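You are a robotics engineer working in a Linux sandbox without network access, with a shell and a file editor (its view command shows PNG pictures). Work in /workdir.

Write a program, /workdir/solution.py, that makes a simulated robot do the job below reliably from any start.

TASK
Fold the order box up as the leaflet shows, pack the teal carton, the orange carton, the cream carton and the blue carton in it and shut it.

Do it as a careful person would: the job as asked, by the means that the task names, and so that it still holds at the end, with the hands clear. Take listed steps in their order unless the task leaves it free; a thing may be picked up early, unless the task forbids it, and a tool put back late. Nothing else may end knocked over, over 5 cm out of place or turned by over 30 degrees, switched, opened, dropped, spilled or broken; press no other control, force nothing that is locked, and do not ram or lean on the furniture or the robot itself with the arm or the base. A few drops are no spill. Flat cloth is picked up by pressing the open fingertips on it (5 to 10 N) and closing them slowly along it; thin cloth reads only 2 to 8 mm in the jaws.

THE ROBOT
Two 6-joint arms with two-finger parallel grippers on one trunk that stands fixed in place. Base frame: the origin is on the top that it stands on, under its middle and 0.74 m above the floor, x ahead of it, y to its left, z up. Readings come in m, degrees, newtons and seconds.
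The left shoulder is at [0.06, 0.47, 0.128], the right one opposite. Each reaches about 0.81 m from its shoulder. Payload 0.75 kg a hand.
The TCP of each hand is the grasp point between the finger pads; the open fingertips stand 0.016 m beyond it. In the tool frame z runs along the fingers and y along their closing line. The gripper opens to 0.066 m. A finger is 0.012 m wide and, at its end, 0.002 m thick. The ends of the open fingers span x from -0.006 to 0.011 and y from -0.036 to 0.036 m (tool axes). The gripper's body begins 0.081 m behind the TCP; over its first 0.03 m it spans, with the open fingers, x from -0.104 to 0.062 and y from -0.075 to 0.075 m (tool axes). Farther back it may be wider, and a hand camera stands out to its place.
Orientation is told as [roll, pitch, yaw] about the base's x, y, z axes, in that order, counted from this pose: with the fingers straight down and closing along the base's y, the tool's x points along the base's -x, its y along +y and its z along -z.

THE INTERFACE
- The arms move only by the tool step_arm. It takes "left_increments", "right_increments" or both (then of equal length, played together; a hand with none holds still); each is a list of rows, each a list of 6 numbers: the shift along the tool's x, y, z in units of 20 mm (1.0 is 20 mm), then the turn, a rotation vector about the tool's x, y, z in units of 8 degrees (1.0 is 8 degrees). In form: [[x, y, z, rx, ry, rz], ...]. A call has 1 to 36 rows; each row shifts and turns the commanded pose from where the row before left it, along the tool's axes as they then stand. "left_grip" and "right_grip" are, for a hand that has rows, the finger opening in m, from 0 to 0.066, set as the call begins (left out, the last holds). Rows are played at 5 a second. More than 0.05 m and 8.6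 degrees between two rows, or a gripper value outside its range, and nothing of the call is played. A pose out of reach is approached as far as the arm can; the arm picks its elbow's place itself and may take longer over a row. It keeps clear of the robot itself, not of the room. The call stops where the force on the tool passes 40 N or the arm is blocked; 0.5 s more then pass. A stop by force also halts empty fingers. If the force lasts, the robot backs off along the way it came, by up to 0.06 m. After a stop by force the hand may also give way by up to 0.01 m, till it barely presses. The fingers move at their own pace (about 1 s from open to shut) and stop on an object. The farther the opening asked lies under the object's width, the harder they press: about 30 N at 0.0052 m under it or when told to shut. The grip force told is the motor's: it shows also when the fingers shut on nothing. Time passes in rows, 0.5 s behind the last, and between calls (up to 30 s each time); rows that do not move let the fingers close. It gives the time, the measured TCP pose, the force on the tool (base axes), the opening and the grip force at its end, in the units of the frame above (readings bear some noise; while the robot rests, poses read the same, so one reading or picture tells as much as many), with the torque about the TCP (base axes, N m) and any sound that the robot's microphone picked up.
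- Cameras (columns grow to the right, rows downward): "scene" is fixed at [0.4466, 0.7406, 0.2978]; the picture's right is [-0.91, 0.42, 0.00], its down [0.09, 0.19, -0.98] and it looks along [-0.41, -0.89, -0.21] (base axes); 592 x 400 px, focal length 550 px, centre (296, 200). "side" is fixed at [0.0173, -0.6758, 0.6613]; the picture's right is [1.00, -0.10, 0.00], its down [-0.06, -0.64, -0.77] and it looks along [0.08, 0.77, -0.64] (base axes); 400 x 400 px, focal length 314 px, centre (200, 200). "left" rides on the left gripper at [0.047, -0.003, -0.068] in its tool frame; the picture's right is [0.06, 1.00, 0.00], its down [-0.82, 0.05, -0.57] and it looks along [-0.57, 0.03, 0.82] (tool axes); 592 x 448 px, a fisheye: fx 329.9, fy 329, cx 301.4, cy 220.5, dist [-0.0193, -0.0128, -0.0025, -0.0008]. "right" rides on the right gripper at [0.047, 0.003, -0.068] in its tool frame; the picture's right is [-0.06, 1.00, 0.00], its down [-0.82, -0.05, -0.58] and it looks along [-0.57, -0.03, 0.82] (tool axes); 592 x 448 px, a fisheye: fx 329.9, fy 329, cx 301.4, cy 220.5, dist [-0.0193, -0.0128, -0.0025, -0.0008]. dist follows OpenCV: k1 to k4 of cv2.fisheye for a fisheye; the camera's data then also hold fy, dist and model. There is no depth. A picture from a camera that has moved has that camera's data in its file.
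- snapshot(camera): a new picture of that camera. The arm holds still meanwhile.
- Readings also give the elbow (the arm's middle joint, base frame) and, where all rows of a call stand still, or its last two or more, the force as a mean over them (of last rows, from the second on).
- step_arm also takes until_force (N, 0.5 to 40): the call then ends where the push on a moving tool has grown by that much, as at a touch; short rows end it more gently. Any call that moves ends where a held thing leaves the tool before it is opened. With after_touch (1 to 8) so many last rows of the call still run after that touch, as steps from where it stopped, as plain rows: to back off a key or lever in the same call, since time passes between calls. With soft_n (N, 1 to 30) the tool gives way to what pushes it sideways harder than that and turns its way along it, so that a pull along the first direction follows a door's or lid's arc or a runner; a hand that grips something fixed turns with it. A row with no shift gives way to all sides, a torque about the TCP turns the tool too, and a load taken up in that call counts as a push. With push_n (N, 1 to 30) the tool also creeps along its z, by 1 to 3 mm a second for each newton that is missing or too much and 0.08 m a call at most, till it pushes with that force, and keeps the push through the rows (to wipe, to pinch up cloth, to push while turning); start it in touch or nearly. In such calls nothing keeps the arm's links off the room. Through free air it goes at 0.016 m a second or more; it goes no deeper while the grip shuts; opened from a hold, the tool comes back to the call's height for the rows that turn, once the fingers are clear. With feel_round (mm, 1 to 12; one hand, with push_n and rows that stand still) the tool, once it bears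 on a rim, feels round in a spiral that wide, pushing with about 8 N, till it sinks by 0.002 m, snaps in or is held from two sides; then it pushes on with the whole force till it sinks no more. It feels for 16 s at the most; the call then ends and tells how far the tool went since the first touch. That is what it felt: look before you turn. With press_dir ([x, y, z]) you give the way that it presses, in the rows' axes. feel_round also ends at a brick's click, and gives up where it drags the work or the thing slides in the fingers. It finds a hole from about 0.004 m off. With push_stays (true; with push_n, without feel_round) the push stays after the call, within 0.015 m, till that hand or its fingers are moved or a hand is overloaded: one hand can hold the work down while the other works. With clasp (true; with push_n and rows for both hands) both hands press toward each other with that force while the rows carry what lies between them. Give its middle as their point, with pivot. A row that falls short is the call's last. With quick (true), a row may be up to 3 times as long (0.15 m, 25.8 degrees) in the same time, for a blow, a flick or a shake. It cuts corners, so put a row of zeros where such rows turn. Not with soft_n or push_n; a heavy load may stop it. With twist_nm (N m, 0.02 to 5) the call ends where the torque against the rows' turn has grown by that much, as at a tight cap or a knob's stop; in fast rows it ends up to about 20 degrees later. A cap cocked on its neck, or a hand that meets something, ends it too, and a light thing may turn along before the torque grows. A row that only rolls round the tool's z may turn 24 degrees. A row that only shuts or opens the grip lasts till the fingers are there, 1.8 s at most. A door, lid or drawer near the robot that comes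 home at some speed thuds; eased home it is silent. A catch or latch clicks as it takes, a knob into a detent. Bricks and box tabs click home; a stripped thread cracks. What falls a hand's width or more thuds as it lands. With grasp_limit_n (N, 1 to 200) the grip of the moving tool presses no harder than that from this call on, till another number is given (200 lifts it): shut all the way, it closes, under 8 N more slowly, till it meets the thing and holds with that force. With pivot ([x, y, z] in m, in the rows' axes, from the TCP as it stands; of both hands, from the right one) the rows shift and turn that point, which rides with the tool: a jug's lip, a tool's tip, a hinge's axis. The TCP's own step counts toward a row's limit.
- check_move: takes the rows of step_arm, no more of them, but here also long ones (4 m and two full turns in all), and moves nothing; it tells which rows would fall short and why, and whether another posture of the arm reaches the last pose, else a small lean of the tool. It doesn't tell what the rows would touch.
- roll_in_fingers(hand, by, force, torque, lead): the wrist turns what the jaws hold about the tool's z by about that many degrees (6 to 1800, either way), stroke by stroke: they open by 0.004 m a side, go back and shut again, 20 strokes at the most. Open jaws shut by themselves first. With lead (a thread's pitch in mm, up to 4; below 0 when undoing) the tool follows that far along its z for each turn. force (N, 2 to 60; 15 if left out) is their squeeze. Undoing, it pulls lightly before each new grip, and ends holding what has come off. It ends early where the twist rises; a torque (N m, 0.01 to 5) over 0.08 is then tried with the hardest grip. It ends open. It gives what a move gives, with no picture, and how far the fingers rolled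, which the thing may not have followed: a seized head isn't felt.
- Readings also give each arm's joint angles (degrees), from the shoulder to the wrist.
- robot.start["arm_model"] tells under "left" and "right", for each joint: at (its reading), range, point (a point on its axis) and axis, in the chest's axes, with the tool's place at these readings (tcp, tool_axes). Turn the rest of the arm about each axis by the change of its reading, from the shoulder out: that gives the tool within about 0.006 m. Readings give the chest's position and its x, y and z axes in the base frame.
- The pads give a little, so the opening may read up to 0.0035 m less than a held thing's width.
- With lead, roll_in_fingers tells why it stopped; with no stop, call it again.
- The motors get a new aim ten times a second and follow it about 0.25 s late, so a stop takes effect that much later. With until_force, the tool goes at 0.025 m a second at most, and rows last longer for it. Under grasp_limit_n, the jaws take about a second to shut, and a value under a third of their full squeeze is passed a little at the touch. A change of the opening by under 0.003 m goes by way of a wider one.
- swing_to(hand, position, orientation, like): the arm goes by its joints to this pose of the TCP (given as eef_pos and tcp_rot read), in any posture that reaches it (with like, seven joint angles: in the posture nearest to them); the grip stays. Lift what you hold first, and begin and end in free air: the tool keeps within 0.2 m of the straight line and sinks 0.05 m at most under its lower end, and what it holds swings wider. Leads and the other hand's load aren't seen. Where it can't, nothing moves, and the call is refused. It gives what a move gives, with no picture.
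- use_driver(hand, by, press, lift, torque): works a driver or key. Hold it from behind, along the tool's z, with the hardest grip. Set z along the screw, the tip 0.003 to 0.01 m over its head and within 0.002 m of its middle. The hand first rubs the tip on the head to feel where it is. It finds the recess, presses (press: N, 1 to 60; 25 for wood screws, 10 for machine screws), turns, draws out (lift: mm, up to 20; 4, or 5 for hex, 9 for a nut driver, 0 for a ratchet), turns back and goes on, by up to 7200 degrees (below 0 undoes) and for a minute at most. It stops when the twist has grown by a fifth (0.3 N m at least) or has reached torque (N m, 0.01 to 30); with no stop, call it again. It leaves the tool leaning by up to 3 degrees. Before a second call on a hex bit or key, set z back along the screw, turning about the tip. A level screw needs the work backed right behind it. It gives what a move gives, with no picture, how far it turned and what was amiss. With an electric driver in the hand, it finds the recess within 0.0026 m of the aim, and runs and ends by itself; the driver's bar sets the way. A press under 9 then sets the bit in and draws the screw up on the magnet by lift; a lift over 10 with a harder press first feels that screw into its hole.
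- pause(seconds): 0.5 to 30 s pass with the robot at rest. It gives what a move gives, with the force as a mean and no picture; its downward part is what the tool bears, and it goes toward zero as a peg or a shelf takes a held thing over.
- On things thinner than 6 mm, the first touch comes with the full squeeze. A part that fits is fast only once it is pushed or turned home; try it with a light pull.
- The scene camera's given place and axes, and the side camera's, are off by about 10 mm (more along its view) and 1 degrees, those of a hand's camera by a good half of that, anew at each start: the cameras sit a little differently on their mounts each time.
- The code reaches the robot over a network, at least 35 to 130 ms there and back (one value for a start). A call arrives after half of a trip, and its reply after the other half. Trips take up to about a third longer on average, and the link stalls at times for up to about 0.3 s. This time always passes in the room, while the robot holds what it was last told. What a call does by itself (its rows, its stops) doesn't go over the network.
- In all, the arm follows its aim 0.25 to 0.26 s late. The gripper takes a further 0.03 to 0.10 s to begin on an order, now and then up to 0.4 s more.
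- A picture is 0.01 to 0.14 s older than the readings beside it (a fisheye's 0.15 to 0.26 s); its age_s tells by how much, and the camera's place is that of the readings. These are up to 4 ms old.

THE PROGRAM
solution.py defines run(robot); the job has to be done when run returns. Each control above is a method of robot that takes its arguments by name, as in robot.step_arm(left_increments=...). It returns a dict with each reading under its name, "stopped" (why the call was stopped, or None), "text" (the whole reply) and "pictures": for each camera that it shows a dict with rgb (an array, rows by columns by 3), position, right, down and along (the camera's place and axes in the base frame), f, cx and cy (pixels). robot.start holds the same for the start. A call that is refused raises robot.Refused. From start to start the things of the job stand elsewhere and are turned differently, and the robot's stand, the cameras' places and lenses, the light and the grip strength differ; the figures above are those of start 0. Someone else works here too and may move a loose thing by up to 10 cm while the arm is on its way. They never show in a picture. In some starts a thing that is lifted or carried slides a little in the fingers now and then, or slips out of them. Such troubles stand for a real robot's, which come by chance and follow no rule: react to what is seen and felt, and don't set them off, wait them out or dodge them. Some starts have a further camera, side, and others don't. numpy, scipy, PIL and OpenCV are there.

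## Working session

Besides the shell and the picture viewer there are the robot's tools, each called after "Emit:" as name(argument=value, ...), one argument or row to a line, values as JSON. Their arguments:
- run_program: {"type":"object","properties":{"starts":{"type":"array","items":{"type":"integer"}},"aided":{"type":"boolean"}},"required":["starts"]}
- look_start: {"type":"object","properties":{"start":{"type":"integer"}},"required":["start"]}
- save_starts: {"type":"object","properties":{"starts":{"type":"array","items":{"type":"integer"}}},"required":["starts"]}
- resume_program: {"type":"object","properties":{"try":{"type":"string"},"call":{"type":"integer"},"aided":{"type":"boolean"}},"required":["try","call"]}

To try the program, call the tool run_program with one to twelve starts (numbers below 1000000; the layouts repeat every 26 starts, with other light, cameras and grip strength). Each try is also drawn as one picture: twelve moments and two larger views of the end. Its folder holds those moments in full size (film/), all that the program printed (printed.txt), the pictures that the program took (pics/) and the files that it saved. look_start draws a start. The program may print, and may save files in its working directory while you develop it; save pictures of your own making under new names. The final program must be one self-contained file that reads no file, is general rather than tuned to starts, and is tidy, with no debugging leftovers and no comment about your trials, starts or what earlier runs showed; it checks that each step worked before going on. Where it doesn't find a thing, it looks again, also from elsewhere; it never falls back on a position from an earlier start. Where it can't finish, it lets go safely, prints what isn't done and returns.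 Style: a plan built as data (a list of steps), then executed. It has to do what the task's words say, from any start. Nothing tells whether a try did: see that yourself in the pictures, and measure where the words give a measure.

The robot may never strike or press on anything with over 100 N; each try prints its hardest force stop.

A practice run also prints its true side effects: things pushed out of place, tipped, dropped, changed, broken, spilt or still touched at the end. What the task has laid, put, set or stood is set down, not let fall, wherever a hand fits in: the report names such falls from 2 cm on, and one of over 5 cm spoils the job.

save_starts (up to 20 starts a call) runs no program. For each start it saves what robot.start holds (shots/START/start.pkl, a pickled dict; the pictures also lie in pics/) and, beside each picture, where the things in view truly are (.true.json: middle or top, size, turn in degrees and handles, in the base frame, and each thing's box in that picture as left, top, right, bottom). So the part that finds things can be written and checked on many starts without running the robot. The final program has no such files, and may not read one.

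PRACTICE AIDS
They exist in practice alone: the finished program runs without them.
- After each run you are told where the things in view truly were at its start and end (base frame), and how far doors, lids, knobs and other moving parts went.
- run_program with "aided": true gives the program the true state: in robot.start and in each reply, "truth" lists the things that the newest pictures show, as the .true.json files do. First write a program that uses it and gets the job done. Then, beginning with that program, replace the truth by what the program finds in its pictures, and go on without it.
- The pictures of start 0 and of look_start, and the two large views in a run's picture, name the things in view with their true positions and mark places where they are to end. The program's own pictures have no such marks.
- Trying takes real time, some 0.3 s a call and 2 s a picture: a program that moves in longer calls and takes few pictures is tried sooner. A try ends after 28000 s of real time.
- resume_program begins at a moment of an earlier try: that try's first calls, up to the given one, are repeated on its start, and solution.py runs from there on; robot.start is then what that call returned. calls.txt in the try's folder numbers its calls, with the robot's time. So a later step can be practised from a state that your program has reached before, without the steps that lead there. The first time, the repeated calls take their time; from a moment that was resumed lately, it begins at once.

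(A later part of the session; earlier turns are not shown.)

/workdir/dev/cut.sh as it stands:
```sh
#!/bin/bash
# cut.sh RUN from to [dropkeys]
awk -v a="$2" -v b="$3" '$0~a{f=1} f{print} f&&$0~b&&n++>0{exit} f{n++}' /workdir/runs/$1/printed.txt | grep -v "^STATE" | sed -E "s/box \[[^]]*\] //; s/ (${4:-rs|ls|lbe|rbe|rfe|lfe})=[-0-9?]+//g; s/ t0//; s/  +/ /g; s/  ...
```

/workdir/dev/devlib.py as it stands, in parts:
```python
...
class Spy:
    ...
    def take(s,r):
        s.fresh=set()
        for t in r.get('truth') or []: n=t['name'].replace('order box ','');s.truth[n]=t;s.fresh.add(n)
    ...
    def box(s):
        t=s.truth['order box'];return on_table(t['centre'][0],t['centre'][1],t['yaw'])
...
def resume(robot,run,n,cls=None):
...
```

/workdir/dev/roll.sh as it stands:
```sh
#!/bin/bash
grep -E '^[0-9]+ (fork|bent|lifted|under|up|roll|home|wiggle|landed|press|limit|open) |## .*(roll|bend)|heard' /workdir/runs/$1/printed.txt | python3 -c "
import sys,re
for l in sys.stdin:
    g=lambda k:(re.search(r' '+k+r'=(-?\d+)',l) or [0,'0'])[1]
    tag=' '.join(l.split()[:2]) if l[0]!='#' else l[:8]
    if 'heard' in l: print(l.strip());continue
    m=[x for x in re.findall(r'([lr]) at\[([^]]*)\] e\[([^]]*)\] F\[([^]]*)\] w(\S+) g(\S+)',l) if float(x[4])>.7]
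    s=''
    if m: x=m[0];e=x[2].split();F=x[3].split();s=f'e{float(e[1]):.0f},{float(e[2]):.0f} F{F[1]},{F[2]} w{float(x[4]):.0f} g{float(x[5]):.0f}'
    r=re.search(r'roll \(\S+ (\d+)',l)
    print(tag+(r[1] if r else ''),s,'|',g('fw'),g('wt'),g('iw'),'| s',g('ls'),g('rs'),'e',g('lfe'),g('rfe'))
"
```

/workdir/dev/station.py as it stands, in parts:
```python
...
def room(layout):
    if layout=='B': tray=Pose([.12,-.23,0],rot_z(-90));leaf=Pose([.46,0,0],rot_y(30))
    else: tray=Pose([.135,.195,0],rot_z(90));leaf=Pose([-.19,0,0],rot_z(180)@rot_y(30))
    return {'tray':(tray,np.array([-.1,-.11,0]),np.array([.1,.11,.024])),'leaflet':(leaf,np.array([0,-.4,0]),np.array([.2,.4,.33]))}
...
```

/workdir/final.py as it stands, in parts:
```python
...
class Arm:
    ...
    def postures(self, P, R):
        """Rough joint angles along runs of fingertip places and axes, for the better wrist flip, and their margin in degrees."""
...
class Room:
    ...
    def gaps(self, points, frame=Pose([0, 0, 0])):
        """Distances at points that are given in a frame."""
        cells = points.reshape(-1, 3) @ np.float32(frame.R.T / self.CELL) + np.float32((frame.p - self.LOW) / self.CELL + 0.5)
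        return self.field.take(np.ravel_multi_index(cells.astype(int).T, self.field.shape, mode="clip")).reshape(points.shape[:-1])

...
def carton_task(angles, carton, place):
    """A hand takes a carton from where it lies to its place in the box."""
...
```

```bash
cd /workdir; W=150 dev/cut.sh 059_start29 "raise the lid box" "^## 501" "rs|ls|lbe|rbe|rfe|lfe|llw|rlw|lf|fw|iw|wt" | grep -v "look 0\|^[0-9]* \(down\|grip\|set\)" | head -30; grep -n "^def gripping" -A42 dev/p6_ways.py;  grep -n "^def clamps" -A16 dev/p6_ways.py
```

```text
## 452 raise the lid 9.0 bw=44 l=23?
 use room 20 r c0 [-37 -24 12] z[ 0. 0. -1.] x[-0. 1. 0.] q5 60
 use room 20 r c0 [-257 -107 42] z[ 0. 0. -1.] x[-0.1 -1. 0. ] q5 54
 carton teal [0.08, -0.21, 0.014] -87.0 0 e [-0.79 0.23 -1.13] 0 in 83
 see462 glance sh1.61 am55 e(-0.1,1.1,0.5)
 carton teal [0.286, -0.092, 0.013] -81.0 0 e [-0.78 -0.33 -0.72] 1 in 90
## 467 pack the teal carton 9.0 bw=44 l=9
 use room 20 r c0 [-37 -24 12] z[ 0. 0. -1.] x[-0. 1. 0.] q5 60
pack the orange carton: there is no room for the hands
 see475 look sh1.84 am139 e(0.1,1.0,0.5)
## 475 pack the orange carton 9.0 bw=44? l=9
 use room 20 r c0 [-37 -24 12] z[ 0. 0. -1.] x[-0. 1. 0.] q5 60
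pack the orange carton: there is no room for the hands
 see483 look sh1.98 am137 e(0.3,0.6,0.5)
## 483 pack the orange carton 9.0 bw=44 l=9
 shift [317. -64.] 10 -> [280. -60.] 0 2
 use room 20 r c0 [ 0 -68 25] z[ 0. 0. -1.] x[-1. 0. -0.] q5 59
 see486 glance sh2.04 am37 e(0.1,1.2,0.7)
 see493 look sh2.26 am31 e(-0.8,0.3,-0.4)
 use room 20 r c3 [-37 -24 12] z[ 0. 0.2 -1. ] x[-0. -1. -0.2] q5 44
pack the orange carton: there is no room for the hands
 see501 look sh1.95 am97 e(-0.5,0.4,-0.5)
## 501 pack the orange carton 0.0 bw=44? l=9
215:def gripping(carton, heading, lean, spin):
216-    """Hand pose across a carton, which is given by the middle of its underside, with x along its length."""
217-    return carton @ Pose([0, 0, 0.009], hand_rot(heading, lean, spin))
218-
219-
220-GRIPS = list(itertools.product((0, 180), (0, 12, 24), (0, 180)))
221-
222-
223-def packing_task(angles, hands, **_):
224-    """The hand on the tray's side reaches all places in the box."""
225-    reaches = [Reach(with_hover([gripping(place, *grip) for place in PLACES.values()], 0.07), 0.034, grip[1] / 4000)
226-               for grip in GRIPS]
227-    return Task(angles, (reaches, [{}] * 5, EVERYTHING), hands=hands, fetching=True)
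228-
229-
230-def carton_task(angles, carton, place):
231-    """A hand takes a carton from where it lies to its place in the box."""
232-    reaches = []
233-    for (heading, lean, spin), turned in itertools.product(GRIPS, (0, 180)):
234-        taking, setting = gripping(carton, heading + turned, lean, spin), gripping(place, heading, lean, spin)
235-        poses = [taking.shifted(UP * 0.07), taking.shifted(UP * 0.03), setting.shifted(UP * 0.07), setting]
236-        reaches.append(Reach(poses, 0.034, lean / 4000, grip=(heading + turned, lean, spin)))
237-    return Task(angles, (reaches, [{}] * 4, EVERYTHING))
238-
239-
240-def touching(angles, name, v, R):
241-    """Hand pose with the shut fingertips against the outside of a panel, on the box's middle line."""
242-    panel = panel_poses(angles)[name]
243-    return Pose(panel @ [0, v, -np.abs(panel.R[:, 2] @ R[:, :2]) @ [0.0052, 0.002]], R)
244-
245-
246-def lid_push(back, lid, lean, spin, skew):
247-    """Hand pose with the tip of the rear finger on the outside of the lid."""
248-    frame = crease_frame("back")
249-    x, _, z = frame.inv() @ (panel_poses({"back": back, "lid": lid})["lid"] @ [0, 0.237, -0.002])
250-    return frame @ rear_finger(x, z, lean, spin, SCOOP_WIDTH, skew=skew)
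251-
252-
253-RAISING = [(4, 0), (45, 0), (90, 0), (90, 25)]  # angles of the back wall and the lid
254-
255-
256-def raising_task(angles):
257-    """A finger gets under the sloping lid and pushes it past upright, so that its crease gives too."""
63:def clamps(angles, states, touched, motions=()):
64-    """Fingers that grip a wall from above: the rolled front wall, or else a side. With motions, they take it along."""
65-    if angles["top"] + angles["inner"] > 160:
66-        grips = [("front", (u, -0.095), 90, 0.0035) for u in (0, 0.04, -0.04, 0.07, -0.07)]
67-    else:
68-        grips = [(name, (su * 0.123, v), 90 + 90 * su, 0) for v in (0, 0.035, -0.035)
69-                 for name, su in (("left side", -1), ("right side", 1)) if angles[name] > 50]
70-    reaches = []
71-    for number, (name, place, heading, inward) in enumerate(grips):
72-        for tilt, spin in itertools.product((0, 15, -15, 30, -30, 42, -42), (1, -1)):
73-            pose = astride(name, place, heading + tilt, spin, angles).shifted([0, inward, 0])
74-            poses = with_hover([pose], 0.045) + [motion @ pose for motion in motions]
75-            reaches.append(Reach(poses, 0.03, 0.0005 * number + (tilt / 42) ** 2 * 0.004, squeeze=14 if inward else 200))
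76-    return reaches, states[:1] + states, touched
77-
78-
79-def moving_task(angles, motions):
```

```bash
cd /workdir; cat > tmp/ld.py <<'EOF'
import sys;sys.path.insert(0,'/workdir/dev')
from vlib import *
class R0:
    start={};Refused=Exception
def state(run,n): return resume(R0(),run,n)
EOF
cat > tmp/k1.py <<'EOF'
from ld import *
j=state('059_start29',475);c=j.cartons['orange'];print(c.p,c.yaw)
t=carton_task(j.angles,j.box.inv()@c,PLACES['orange']);a=j.arms[1];W=t.work
print(np.degrees(a.errors[:6]),np.degrees(a.limits).T)
for i,r in enumerate(W.reaches):
    q,m=a.postures((j.box@W.P[i])[None],(j.box.R@W.R[i])[None]);g=j.room.gaps(W.points[i],j.box).min(axis=1)
    print(r.grip,round(W.room[i]*1e3),'margin',m.round(),'gaps',(g*1e3).round(),bool(W.take(i,a,j.box)),np.degrees(q[0,1]).round())
EOF
cd tmp; OMP_NUM_THREADS=1 python3 k1.py
```

```text
Traceback (most recent call last):
  File "/workdir/tmp/k1.py", line 2, in <module>
    j=state('059_start29',475);c=j.cartons['orange'];print(c.p,c.yaw)
  File "/workdir/tmp/ld.py", line 5, in state
    def state(run,n): return resume(R0(),run,n)
                             ~~~~~~^^^^^^^^^^^^
  File "/workdir/dev/devlib.py", line 97, in resume
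    rig,extra=load(robot,run,n);j=(cls or Dev).__new__(cls or Dev);j.rig=rig;j.arms=list(rig.arms.values())
              ~~~~^^^^^^^^^^^^^
  File "/workdir/dev/devlib.py", line 35, in load
    d,extra,truth=pickle.load(open(glob.glob(f'/workdir/runs/{run}*/state{n}.pkl')[0],'rb'))
                                   ~~~~~~~~~~~~~~~~~~~~~~~~~~~~~~~~~~~~~~~~~~~~~~~^^^
IndexError: list index out of range
```

```bash
cd /workdir/tmp; sed -i 's/475/467/' k1.py; OMP_NUM_THREADS=1 python3 k1.py
```

```text
[ 0.07 -0.31  0.  ] -1.1053106146852647
[ 1.22  0.12  0.26 -2.31 -1.01  0.12] [[-172.5 -101.5    4.5 -172.5 -102.5 -172.5]
 [ 172.5   67.5  175.5  172.5  123.5  172.5]]
(0, 0, 0) 20 margin [24.] gaps [  7.   0. 187. 119.] False [ 86. -29. 151.   0.  57.  87.]
(180, 0, 0) 20 margin [24.] gaps [  7.   0. 187. 119.] False [ 88. -29. 151.   0.  57. -90.]
(0, 0, 180) 20 margin [-7.] gaps [  7.   0. 173. 103.] False [  88.  -29.  151. -180.  -57.   90.]
(180, 0, 180) 20 margin [24.] gaps [  7.   0. 173. 103.] False [ 86. -29. 151.   0.  57.  87.]
(0, 12, 0) 20 margin [24.] gaps [  6.   0. 167.  93.] False [102. -27. 151. -14.  59. 110.]
(180, 12, 0) 20 margin [25.] gaps [  6.   0. 167.  93.] False [  73.  -26.  151.   13.   60. -113.]
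(0, 12, 180) 20 margin [-19.] gaps [  6.   0. 150.  78.] False [104. -26. 151. 166. -59. 112.]
(180, 12, 180) 20 margin [25.] gaps [  6.   0. 150.  78.] False [ 70. -26. 151.  13.  60.  64.]
(0, 24, 0) 20 margin [-35.] gaps [  6.   0. 141.  74.] False [115. -21. 150. 156. -64. -51.]
(180, 24, 0) 20 margin [26.] gaps [  6.   0. 141.  74.] False [  60.  -20.  149.   23.   65. -131.]
(0, 24, 180) 20 margin [25.] gaps [  6.   0. 136.  74.] False [117. -20. 150. -24.  64. -49.]
(180, 24, 180) 20 margin [26.] gaps [  6.   0. 136.  74.] False [ 58. -19. 149.  23.  65.  47.]
(180, 0, 0) 20 margin [-7.] gaps [  7.   0. 173. 103.] False [  88.  -29.  151. -180.  -57.   90.]
(360, 0, 0) 20 margin [24.] gaps [  7.   0. 173. 103.] False [ 86. -29. 151.   0.  57.  87.]
(180, 0, 180) 20 margin [24.] gaps [  7.   0. 187. 119.] False [ 86. -29. 151.   0.  57.  87.]
(360, 0, 180) 20 margin [24.] gaps [  7.   0. 187. 119.] False [ 88. -29. 151.   0.  57. -90.]
(180, 12, 0) 20 margin [-16.] gaps [  6.   0. 191. 120.] False [  73.  -26.  151. -167.  -60.   67.]
(360, 12, 0) 20 margin [20.] gaps [  6.   0. 191. 120.] False [102. -27. 151. -14.  59. 110.]
(180, 12, 180) 20 margin [19.] gaps [  6.   0. 191. 120.] False [ 70. -26. 151.  13.  60.  64.]
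(360, 12, 180) 20 margin [19.] gaps [  6.   0. 191. 120.] False [104. -26. 151. -14.  59. -68.]
(180, 24, 0) 20 margin [-23.] gaps [  6.   0. 191. 120.] False [  60.  -20.  149. -157.  -65.   49.]
(360, 24, 0) 20 margin [13.] gaps [  6.   0. 191. 120.] False [115. -21. 150. -24.  64. 129.]
```

```bash
cd /workdir; K="rs|ls|lbe|rbe|rfe|lfe|llw|rlw|lf|fw|iw|wt|bw|l"; W=210 dev/cut.sh 059_start31 "pack the teal carton box" "^## 543" $K | grep -v "look 0\|use room" | sed 's/(the readings.*//; s/the commanded.*//'; echo; dev/cut.sh 059_start26 "pack the orange carton box" "^## 633" $K | grep -v "look 0\|use room";  dev/cut.sh 059_start36 "pack the cream carton box" "^## 517" $K | grep -v "look 0\|use room"
```

```text
## 448 pack the teal carton -151.0
 carton orange [0.211, 0.232, 0.013] 69.0 0 e [ 1.26 -1.21 -1.23] 0 in -141
453 down l at[-131 -218 13] e[ 0.2 -0. 1. ] F[1 1 4] w66.0 g0.0 -151.0
454 grip l at[-131 -218 12] e[-0.4 -0.3 -0.2] F[-1 0 4] w39.4 g15.8 -151.0
 !! 456 ['stopped (left hand): the held thing left the tool; 
pack the orange carton: the left arm did not arrive: stopped (left hand): the held thing left the tool; 
 see464 look sh2.07 am116 e(0.1,0.4,0.1)
## 464 pack the orange carton -151.0
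 carton orange [0.214, 0.108, 0.021] 1.0 0 e [ 1.25 -4.32 -8.78] 2 in 154
 carton orange [0.214, 0.108, 0.021] 1.0 0 e [ 2.79 -0.9 -8.44] 0 in 152
 !! 476 ['stopped in row 5 (left hand): the force on the tool passed its limit at 46 N 
pack the orange carton: a move was cut short: stopped in row 5 (left hand): the force on the tool passed its limit at 46 N 
 see484 look sh2.00 am94 e(-0.2,0.8,-0.1)
## 484 pack the orange carton -151.0
 shift [204. -34.] -151 -> [220. -60.] -170 2
 see487 glance sh2.04 am42 e(0.5,0.8,-0.3)
 see494 look sh1.79 am37 e(-0.4,0.5,-0.4)
 carton orange [0.214, 0.108, 0.021] 1.0 0 e [ 3.74 -0.6 -8.19] 0 in 172
499 down l at[ -21 -166 12] e[ 0.3 0.1 -0.4] F[0 1 3] w65.8 g0.1 -170.0
500 grip l at[ -21 -166 10] e[ 0.3 -0.8 -2.8] F[0 2 4] w39.4 g16.1 -170.0
 see504 glance sh1.89 am62 e(-1.5,-0.0,-0.1)
506 set l at[ 36 -22 8] e[ 0.8 0.3 -0.1] F[1 1 3] w39.4 g15.7 -170.0
 carton orange [0.186, -0.04, 0.012] -80.0 0 e [ 2.14 0. -0.81] 0 in 90
## 509 pack the orange carton -170.0
 carton cream [0.098, 0.184, 0.013] 69.0 0 e [ 0.53 -1.43 -0.9 ] 0 in -121
514 down l at[ 81 -253 23] e[-1.1 8.2 10.8] F[-1 -6 23] w65.3 g0.1 -170.0
515 grip l at[ 82 -260 12] e[-0. 0.7 -0.4] F[0 2 5] w0.0 g0.1 -170.0
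pack the cream carton: the fingers have missed the cream carton
 see522 look sh2.01 am102 e(-1.3,0.1,-0.2)
## 522 pack the cream carton -170.0
 carton cream [0.16, 0.174, 0.013] 67.0 0 e [ 0.28 0.18 -1.03] -1 in -124
 carton cream [0.16, 0.174, 0.013] 67.0 0 e [-0.83 -0.75 -0.86] 0 in -123
533 down l at[ 23 -240 12] e[-1. -0.3 -0. ] F[-2 1 4] w66.0 g0.1 -170.0
534 grip l at[ 26 -240 10] e[ 1.1 -0.7 -1.7] F[ 0 -2 4] w35.2 g16.3 -170.0
 see538 glance sh1.84 am46 e(-0.9,0.4,-0.3)
540 set l at[37 42 11] e[0.9 0.7 1.7] F[0 1 3] w35.2 g16.5 -170.0
 carton cream [0.195, -0.105, 0.012] 99.0 0 e [-1.2 0.39 0.02] 0 in -90
## 543 pack the cream carton -170.0

## 619 pack the orange carton -161.0
 carton cream [0.085, 0.155, 0.013] 90.0 0 e [-2.37 -0.39 -0.4 ] 0 in -109
624 down l at[ 56 -228 24] e[ 1. 6. 11.1] F[ 1 -5 28] w65.6 g0.0 -161.0
625 grip l at[ 50 -223 24] e[-5.6 11.5 11.7] F[-5 -5 20] w19.7 g14.5 -161.0
pack the cream carton: the fingers have missed the cream carton
 see633 look sh1.88 am90 e(0.3,-0.5,-0.3) inner:82/75 top:39/46
## 633 pack the cream carton -161.0
## 483 pack the cream carton -40.0
 carton blue [0.153, -0.312, 0.014] -88.0 0 e [-0.9 -3.7 -0.92] -1 in 131
488 down r at[ 138 -207 13] e[-0.1 0.4 0.6] F[2 1 4] w66.0 g0.0 -40.0
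489 grip r at[ 139 -210 10] e[ 0.8 -1.9 -1.6] F[ 0 -2 0] w0.0 g5.6 -40.0
pack the blue carton: the fingers have missed the blue carton
 see496 look sh2.04 am57 e(-1.3,-0.8,-0.2)
## 496 pack the blue carton -40.0
 carton blue [0.117, -0.243, 0.014] -89.0 0 e [ 0.74 -0.95 -1.24] 3 in 134
 carton blue [0.117, -0.243, 0.014] -89.0 0 e [-1.57 -3.22 -0.86] 0 in 131
507 down r at[ 66 -177 12] e[ 0.4 -0.2 -0.6] F[0 1 3] w66.0 g0.0 -40.0
508 grip r at[ 67 -177 10] e[ 0.9 -0.6 -1.8] F[ 2 -1 3] w39.4 g16.4 -40.0
 see512 glance sh1.76 am56 e(-1.0,-1.1,0.2)
514 set r at[-37 39 9] e[-0.5 -0.6 -0.1] F[-1 -1 5] w39.4 g16.4 -40.0
 carton blue [0.174, -0.012, 0.013] 51.0 0 e [0.38 0.91 0.03] 0 in 91
## 517 pack the blue carton -40.0
```

```bash
cd /workdir; r(){ dev/roll.sh $1 | grep -v "under\|fork\|lifted" | tr '\n' ';'| sed -E 's/ \| s [0-9]+ [0-9]+ e [0-9]+ [0-9]+//g; s/[0-9]+ roll/r/g; s/## /\n## /g'; echo; }; r 059_start37; grep -A3 "^## .*\(roll\|bend\)" runs/059_start37/printed.txt | grep "use room.*||" | cut -c1-60; grep "see2[0-9][0-9]\|see3[0-9][0-9]" runs/059_start37/printed.txt | awk '{print $1,$5,$6,$7}' | tr '\n' ' '; echo; echo; r 059_start36 | cut -c1-420
```

```text
200 bent e-4,-4 F-8,14 w2 g30 | 0 6 113;
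## 208 t  | 30 4 56;218 up e-0,-2 F-4,3 w66 g0 | 90 4 56;r56 e2,0 F-2,5 w57 g1 | 90 4 56;r56 e2,2 F-1,4 w47 g1 | 90 4 56;r42 e-2,-0 F-6,-2 w52 g20 | 72 -1 88;r28 e-6,1 F-14,5 w45 g14 | 66 2 107;r17 e-5,5 F-12,5 w42 g28 | 68 0 119;r9 e2,11 F-11,9 w42 g27 | 74 0 120;
## 239 t  | 47 5 68;250 up e0,-2 F-7,6 w66 g1 | 90 5 68;r56 e2,-1 F-2,3 w57 g1 | 90 5 68;r56 e2,0 F-3,4 w48 g1 | 90 5 68;r42 e2,-0 F-4,-6 w46 g1 | 90 5 68;r28 e-7,-2 F-12,6 w45 g11 | 69 4 107;r17 e-4,1 F-11,9 w41 g21 | 72 0 120;r9 e1,5 F-12,6 w41 g29 | 75 0 122;
## 271 t  | 51 5 70;293 up e-1,-2 F-8,6 w66 g0 | 90 5 70;r56 e1,-1 F-5,4 w57 g1 | 90 5 70;r56 e1,-0 F-4,5 w47 g0 | 90 5 70;r42 e1,-2 F-6,-5 w45 g1 | 90 5 71;r28 e1,2 F-8,3 w44 g1 | 90 7 87;r17 e1,3 F-7,2 w37 g1 | 90 10 105;r9 e0,3 F-4,5 w27 g4 | 90 11 125;r3 e0,7 F-2,5 w19 g6 | 90 11 139;r0 e3,16 F-7,14 w16 g17 | 91 22 136;303 home e1,21 F-6,25 w13 g30 | 91 33 132;304 wiggle e-0,11 F-6,5 w10 g25 | 91 46 127;312 landed e-1,9 F-2,5 w9 g14 | 91 57 122;313 press e-1,10 F-2,13 w8 g16 | 90 63 117;314 limit e-1,10 F-1,12 w9 g10 | 90 68 112;315 limit e-1,9 F-2,12 w9 g6 | 90 70 110;316 press e-1,9 F-1,11 w9 g7 | 90 71 109;317 open e1,8 F-1,-6 w55 g0 | 90 73 106;
## 328 t  | 52 40 79;350 up e-3,-2 F-7,4 w66 g0 | 90 40 79;r56 e-1,-1 F-4,5 w57 g1 | 90 40 79;r56 e-0,0 F-4,5 w48 g0 | 90 40 79;r42 e-0,1 F-6,-4 w45 g1 | 90 40 79;r28 e-1,1 F-9,2 w43 g0 | 90 40 79;r17 e-2,1 F-10,2 w35 g1 | 88 41 81;r9 e-3,1 F-7,4 w27 g2 | 85 46 96;r3 e-2,-1 F-8,2 w19 g1 | 89 53 109;r0 e-1,-6 F-4,2 w16 g1 | 90 57 116;
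## 374 t  | 52 32 79;396 up e-1,-2 F-6,4 w66 g0 | 90 32 79;r56 e1,-0 F-2,3 w57 g1 | 90 32 79;r56 e1,1 F-2,6 w48 g1 | 90 32 79;r42 e1,-0 F-5,-6 w46 g1 | 90 32 79;r28 e0,3 F-7,2 w43 g1 | 89 32 79;r17 e-1,2 F-8,1 w37 g0 | 87 38 79;r9 e-2,2 F-8,2 w27 g3 | 85 46 96;r3 e-1,6 F-7,-2 w19 g3 | 88 50 109;r0 e0,5 F-6,4 w12 g4 | 90 55 118;407 home e-1,5 F-1,4 w8 g18 | 91 59 121;415 landed e1,10 F0,-4 w8 g18 | 90 60 120;416 press e-1,5 F-1,3 w8 g18 | 90 61 119;417 limit e-1,5 F-1,4 w8 g18 | 90 62 118;418 limit e-1,5 F0,3 w8 g19 | 90 63 117;419 press e-2,4 F-1,3 w8 g18 | 90 65 115;420 open e1,7 F1,-5 w55 g0 | 90 71 79;
## 432 t  | 52 40 79;
   use room 20 r c2 [  30 -109   46] z[ 0.   0.7 -0.7] x[-1.
   use room 20 r c2 [  30 -109   46] z[ 0.   0.7 -0.7] x[-1.
see208 e(2.0,2.3,0.2) top:-5/4 inner:68/56 see211 e(0.9,1.5,0.1) top:-7/4 inner:66/56 see216 e(2.8,3.9,0.3) top:-7/4 inner:66/56 see239 e(0.7,2.3,0.5) top:-3/5 inner:75/68 see242 e(1.9,0.7,0.2) top:-3/5 inner:76/68 see248 e(2.6,4.1,0.5) top:-3/5 inner:75/68 see271 e(0.0,2.5,0.4) top:-4/5 inner:78/70 see274 e(-2.7,1.8,0.6) top:-4/5 inner:78/70 see281 e(-1.9,2.1,0.9) top:-4/5 inner:78/70 see285 e(1.4,1.6,0.7) top:-4/5 inner:79/70 see291 e(3.6,5.1,1.0) top:-4/5 inner:78/70 see311 e(3.2,3.5,0.5)   see328 e(1.3,3.0,0.7) top:54/40 inner:68/79 see331 e(-1.3,1.5,0.7) top:54/40 inner:68/79 see338 e(-1.1,2.4,0.4) top:53/40 inner:68/79 see342 e(2.0,3.0,0.2) top:53/40 inner:68/79 see348 e(6.0,7.2,0.5) top:53/40 inner:69/79 see374 e(0.6,3.1,0.5) top:44/32 inner:68/79 see377 e(-3.1,2.8,0.5) top:44/32 inner:68/79 see384 e(-2.4,1.5,0.9) top:43/32 inner:68/79 see388 e(1.0,2.0,0.8) top:43/32 inner:68/79 see394 e(4.5,5.4,1.1) top:43/32 inner:69/79 

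197 bent e1,-1 F-5,14 w2 g21 | 0 4 115;
## 205 t  | 27 3 58;215 up e1,-1 F-3,4 w66 g0 | 90 3 58;r56 e2,-0 F-2,5 w58 g1 | 90 3 58;r56 e2,1 F-4,6 w48 g0 | 90 3 58;r42 e3,1 F-4,-6 w46 g1 | 90 3 62;r28 e-5,1 F-13,4 w48 g19 | 73 0 95;r17 e-3,4 F-13,8 w45 g18 | 73 0 106;r9 e0,5 F-11,6 w43 g17 | 74 2 115;
## 236 t  | 49 3 67;247 up e2,-1 F-5,5 w66 g0 | 90 3 67;r56 e3,-0 F-3,4 w57 g0 | 90 3 67;r56 e3,1 F-3,6 w47 g0 | 90 3 67;r42 e3,-0 F-4,-6 w45 g0 | 90 3 67;r28 e2,3 F-7,2 w43 g0 | 90 5 82;r17 e3,5 F-7,3 w37 g0 | 90 8 100;r9 e3,5 F-7,4 w30 g2 | 89 10 119;r3 e3,5 F-5,10 w20 g18 | 90 15 135;r0 e5,10 F-4,16 w16 g9 | 90 31 130;256 home e3,11 F-2,21 w12 g17 | 91 44 126;257 wiggle e2,5 F2,8 w10 g15 | 91 50 124;265 landed e1,
## 281 t  | 89 84 95;
```

```bash
cd /workdir; ls; wc -l dev/p*_*.py
```

```text
dev
final.py
old
pics
runs
shots
solution.py
start0
tmp
   115 dev/p1_base.py
   269 dev/p2_arm.py
   110 dev/p3_box.py
   226 dev/p4_vision.py
   179 dev/p4b_edges.py
   256 dev/p5_room.py
   298 dev/p6_ways.py
   118 dev/p7_hands.py
   158 dev/p8_eyes.py
   465 dev/p9_job.py
    50 dev/p9_plan.py
    17 dev/probe_fit.py
    21 dev/probe_fit2.py
  2282 total
```

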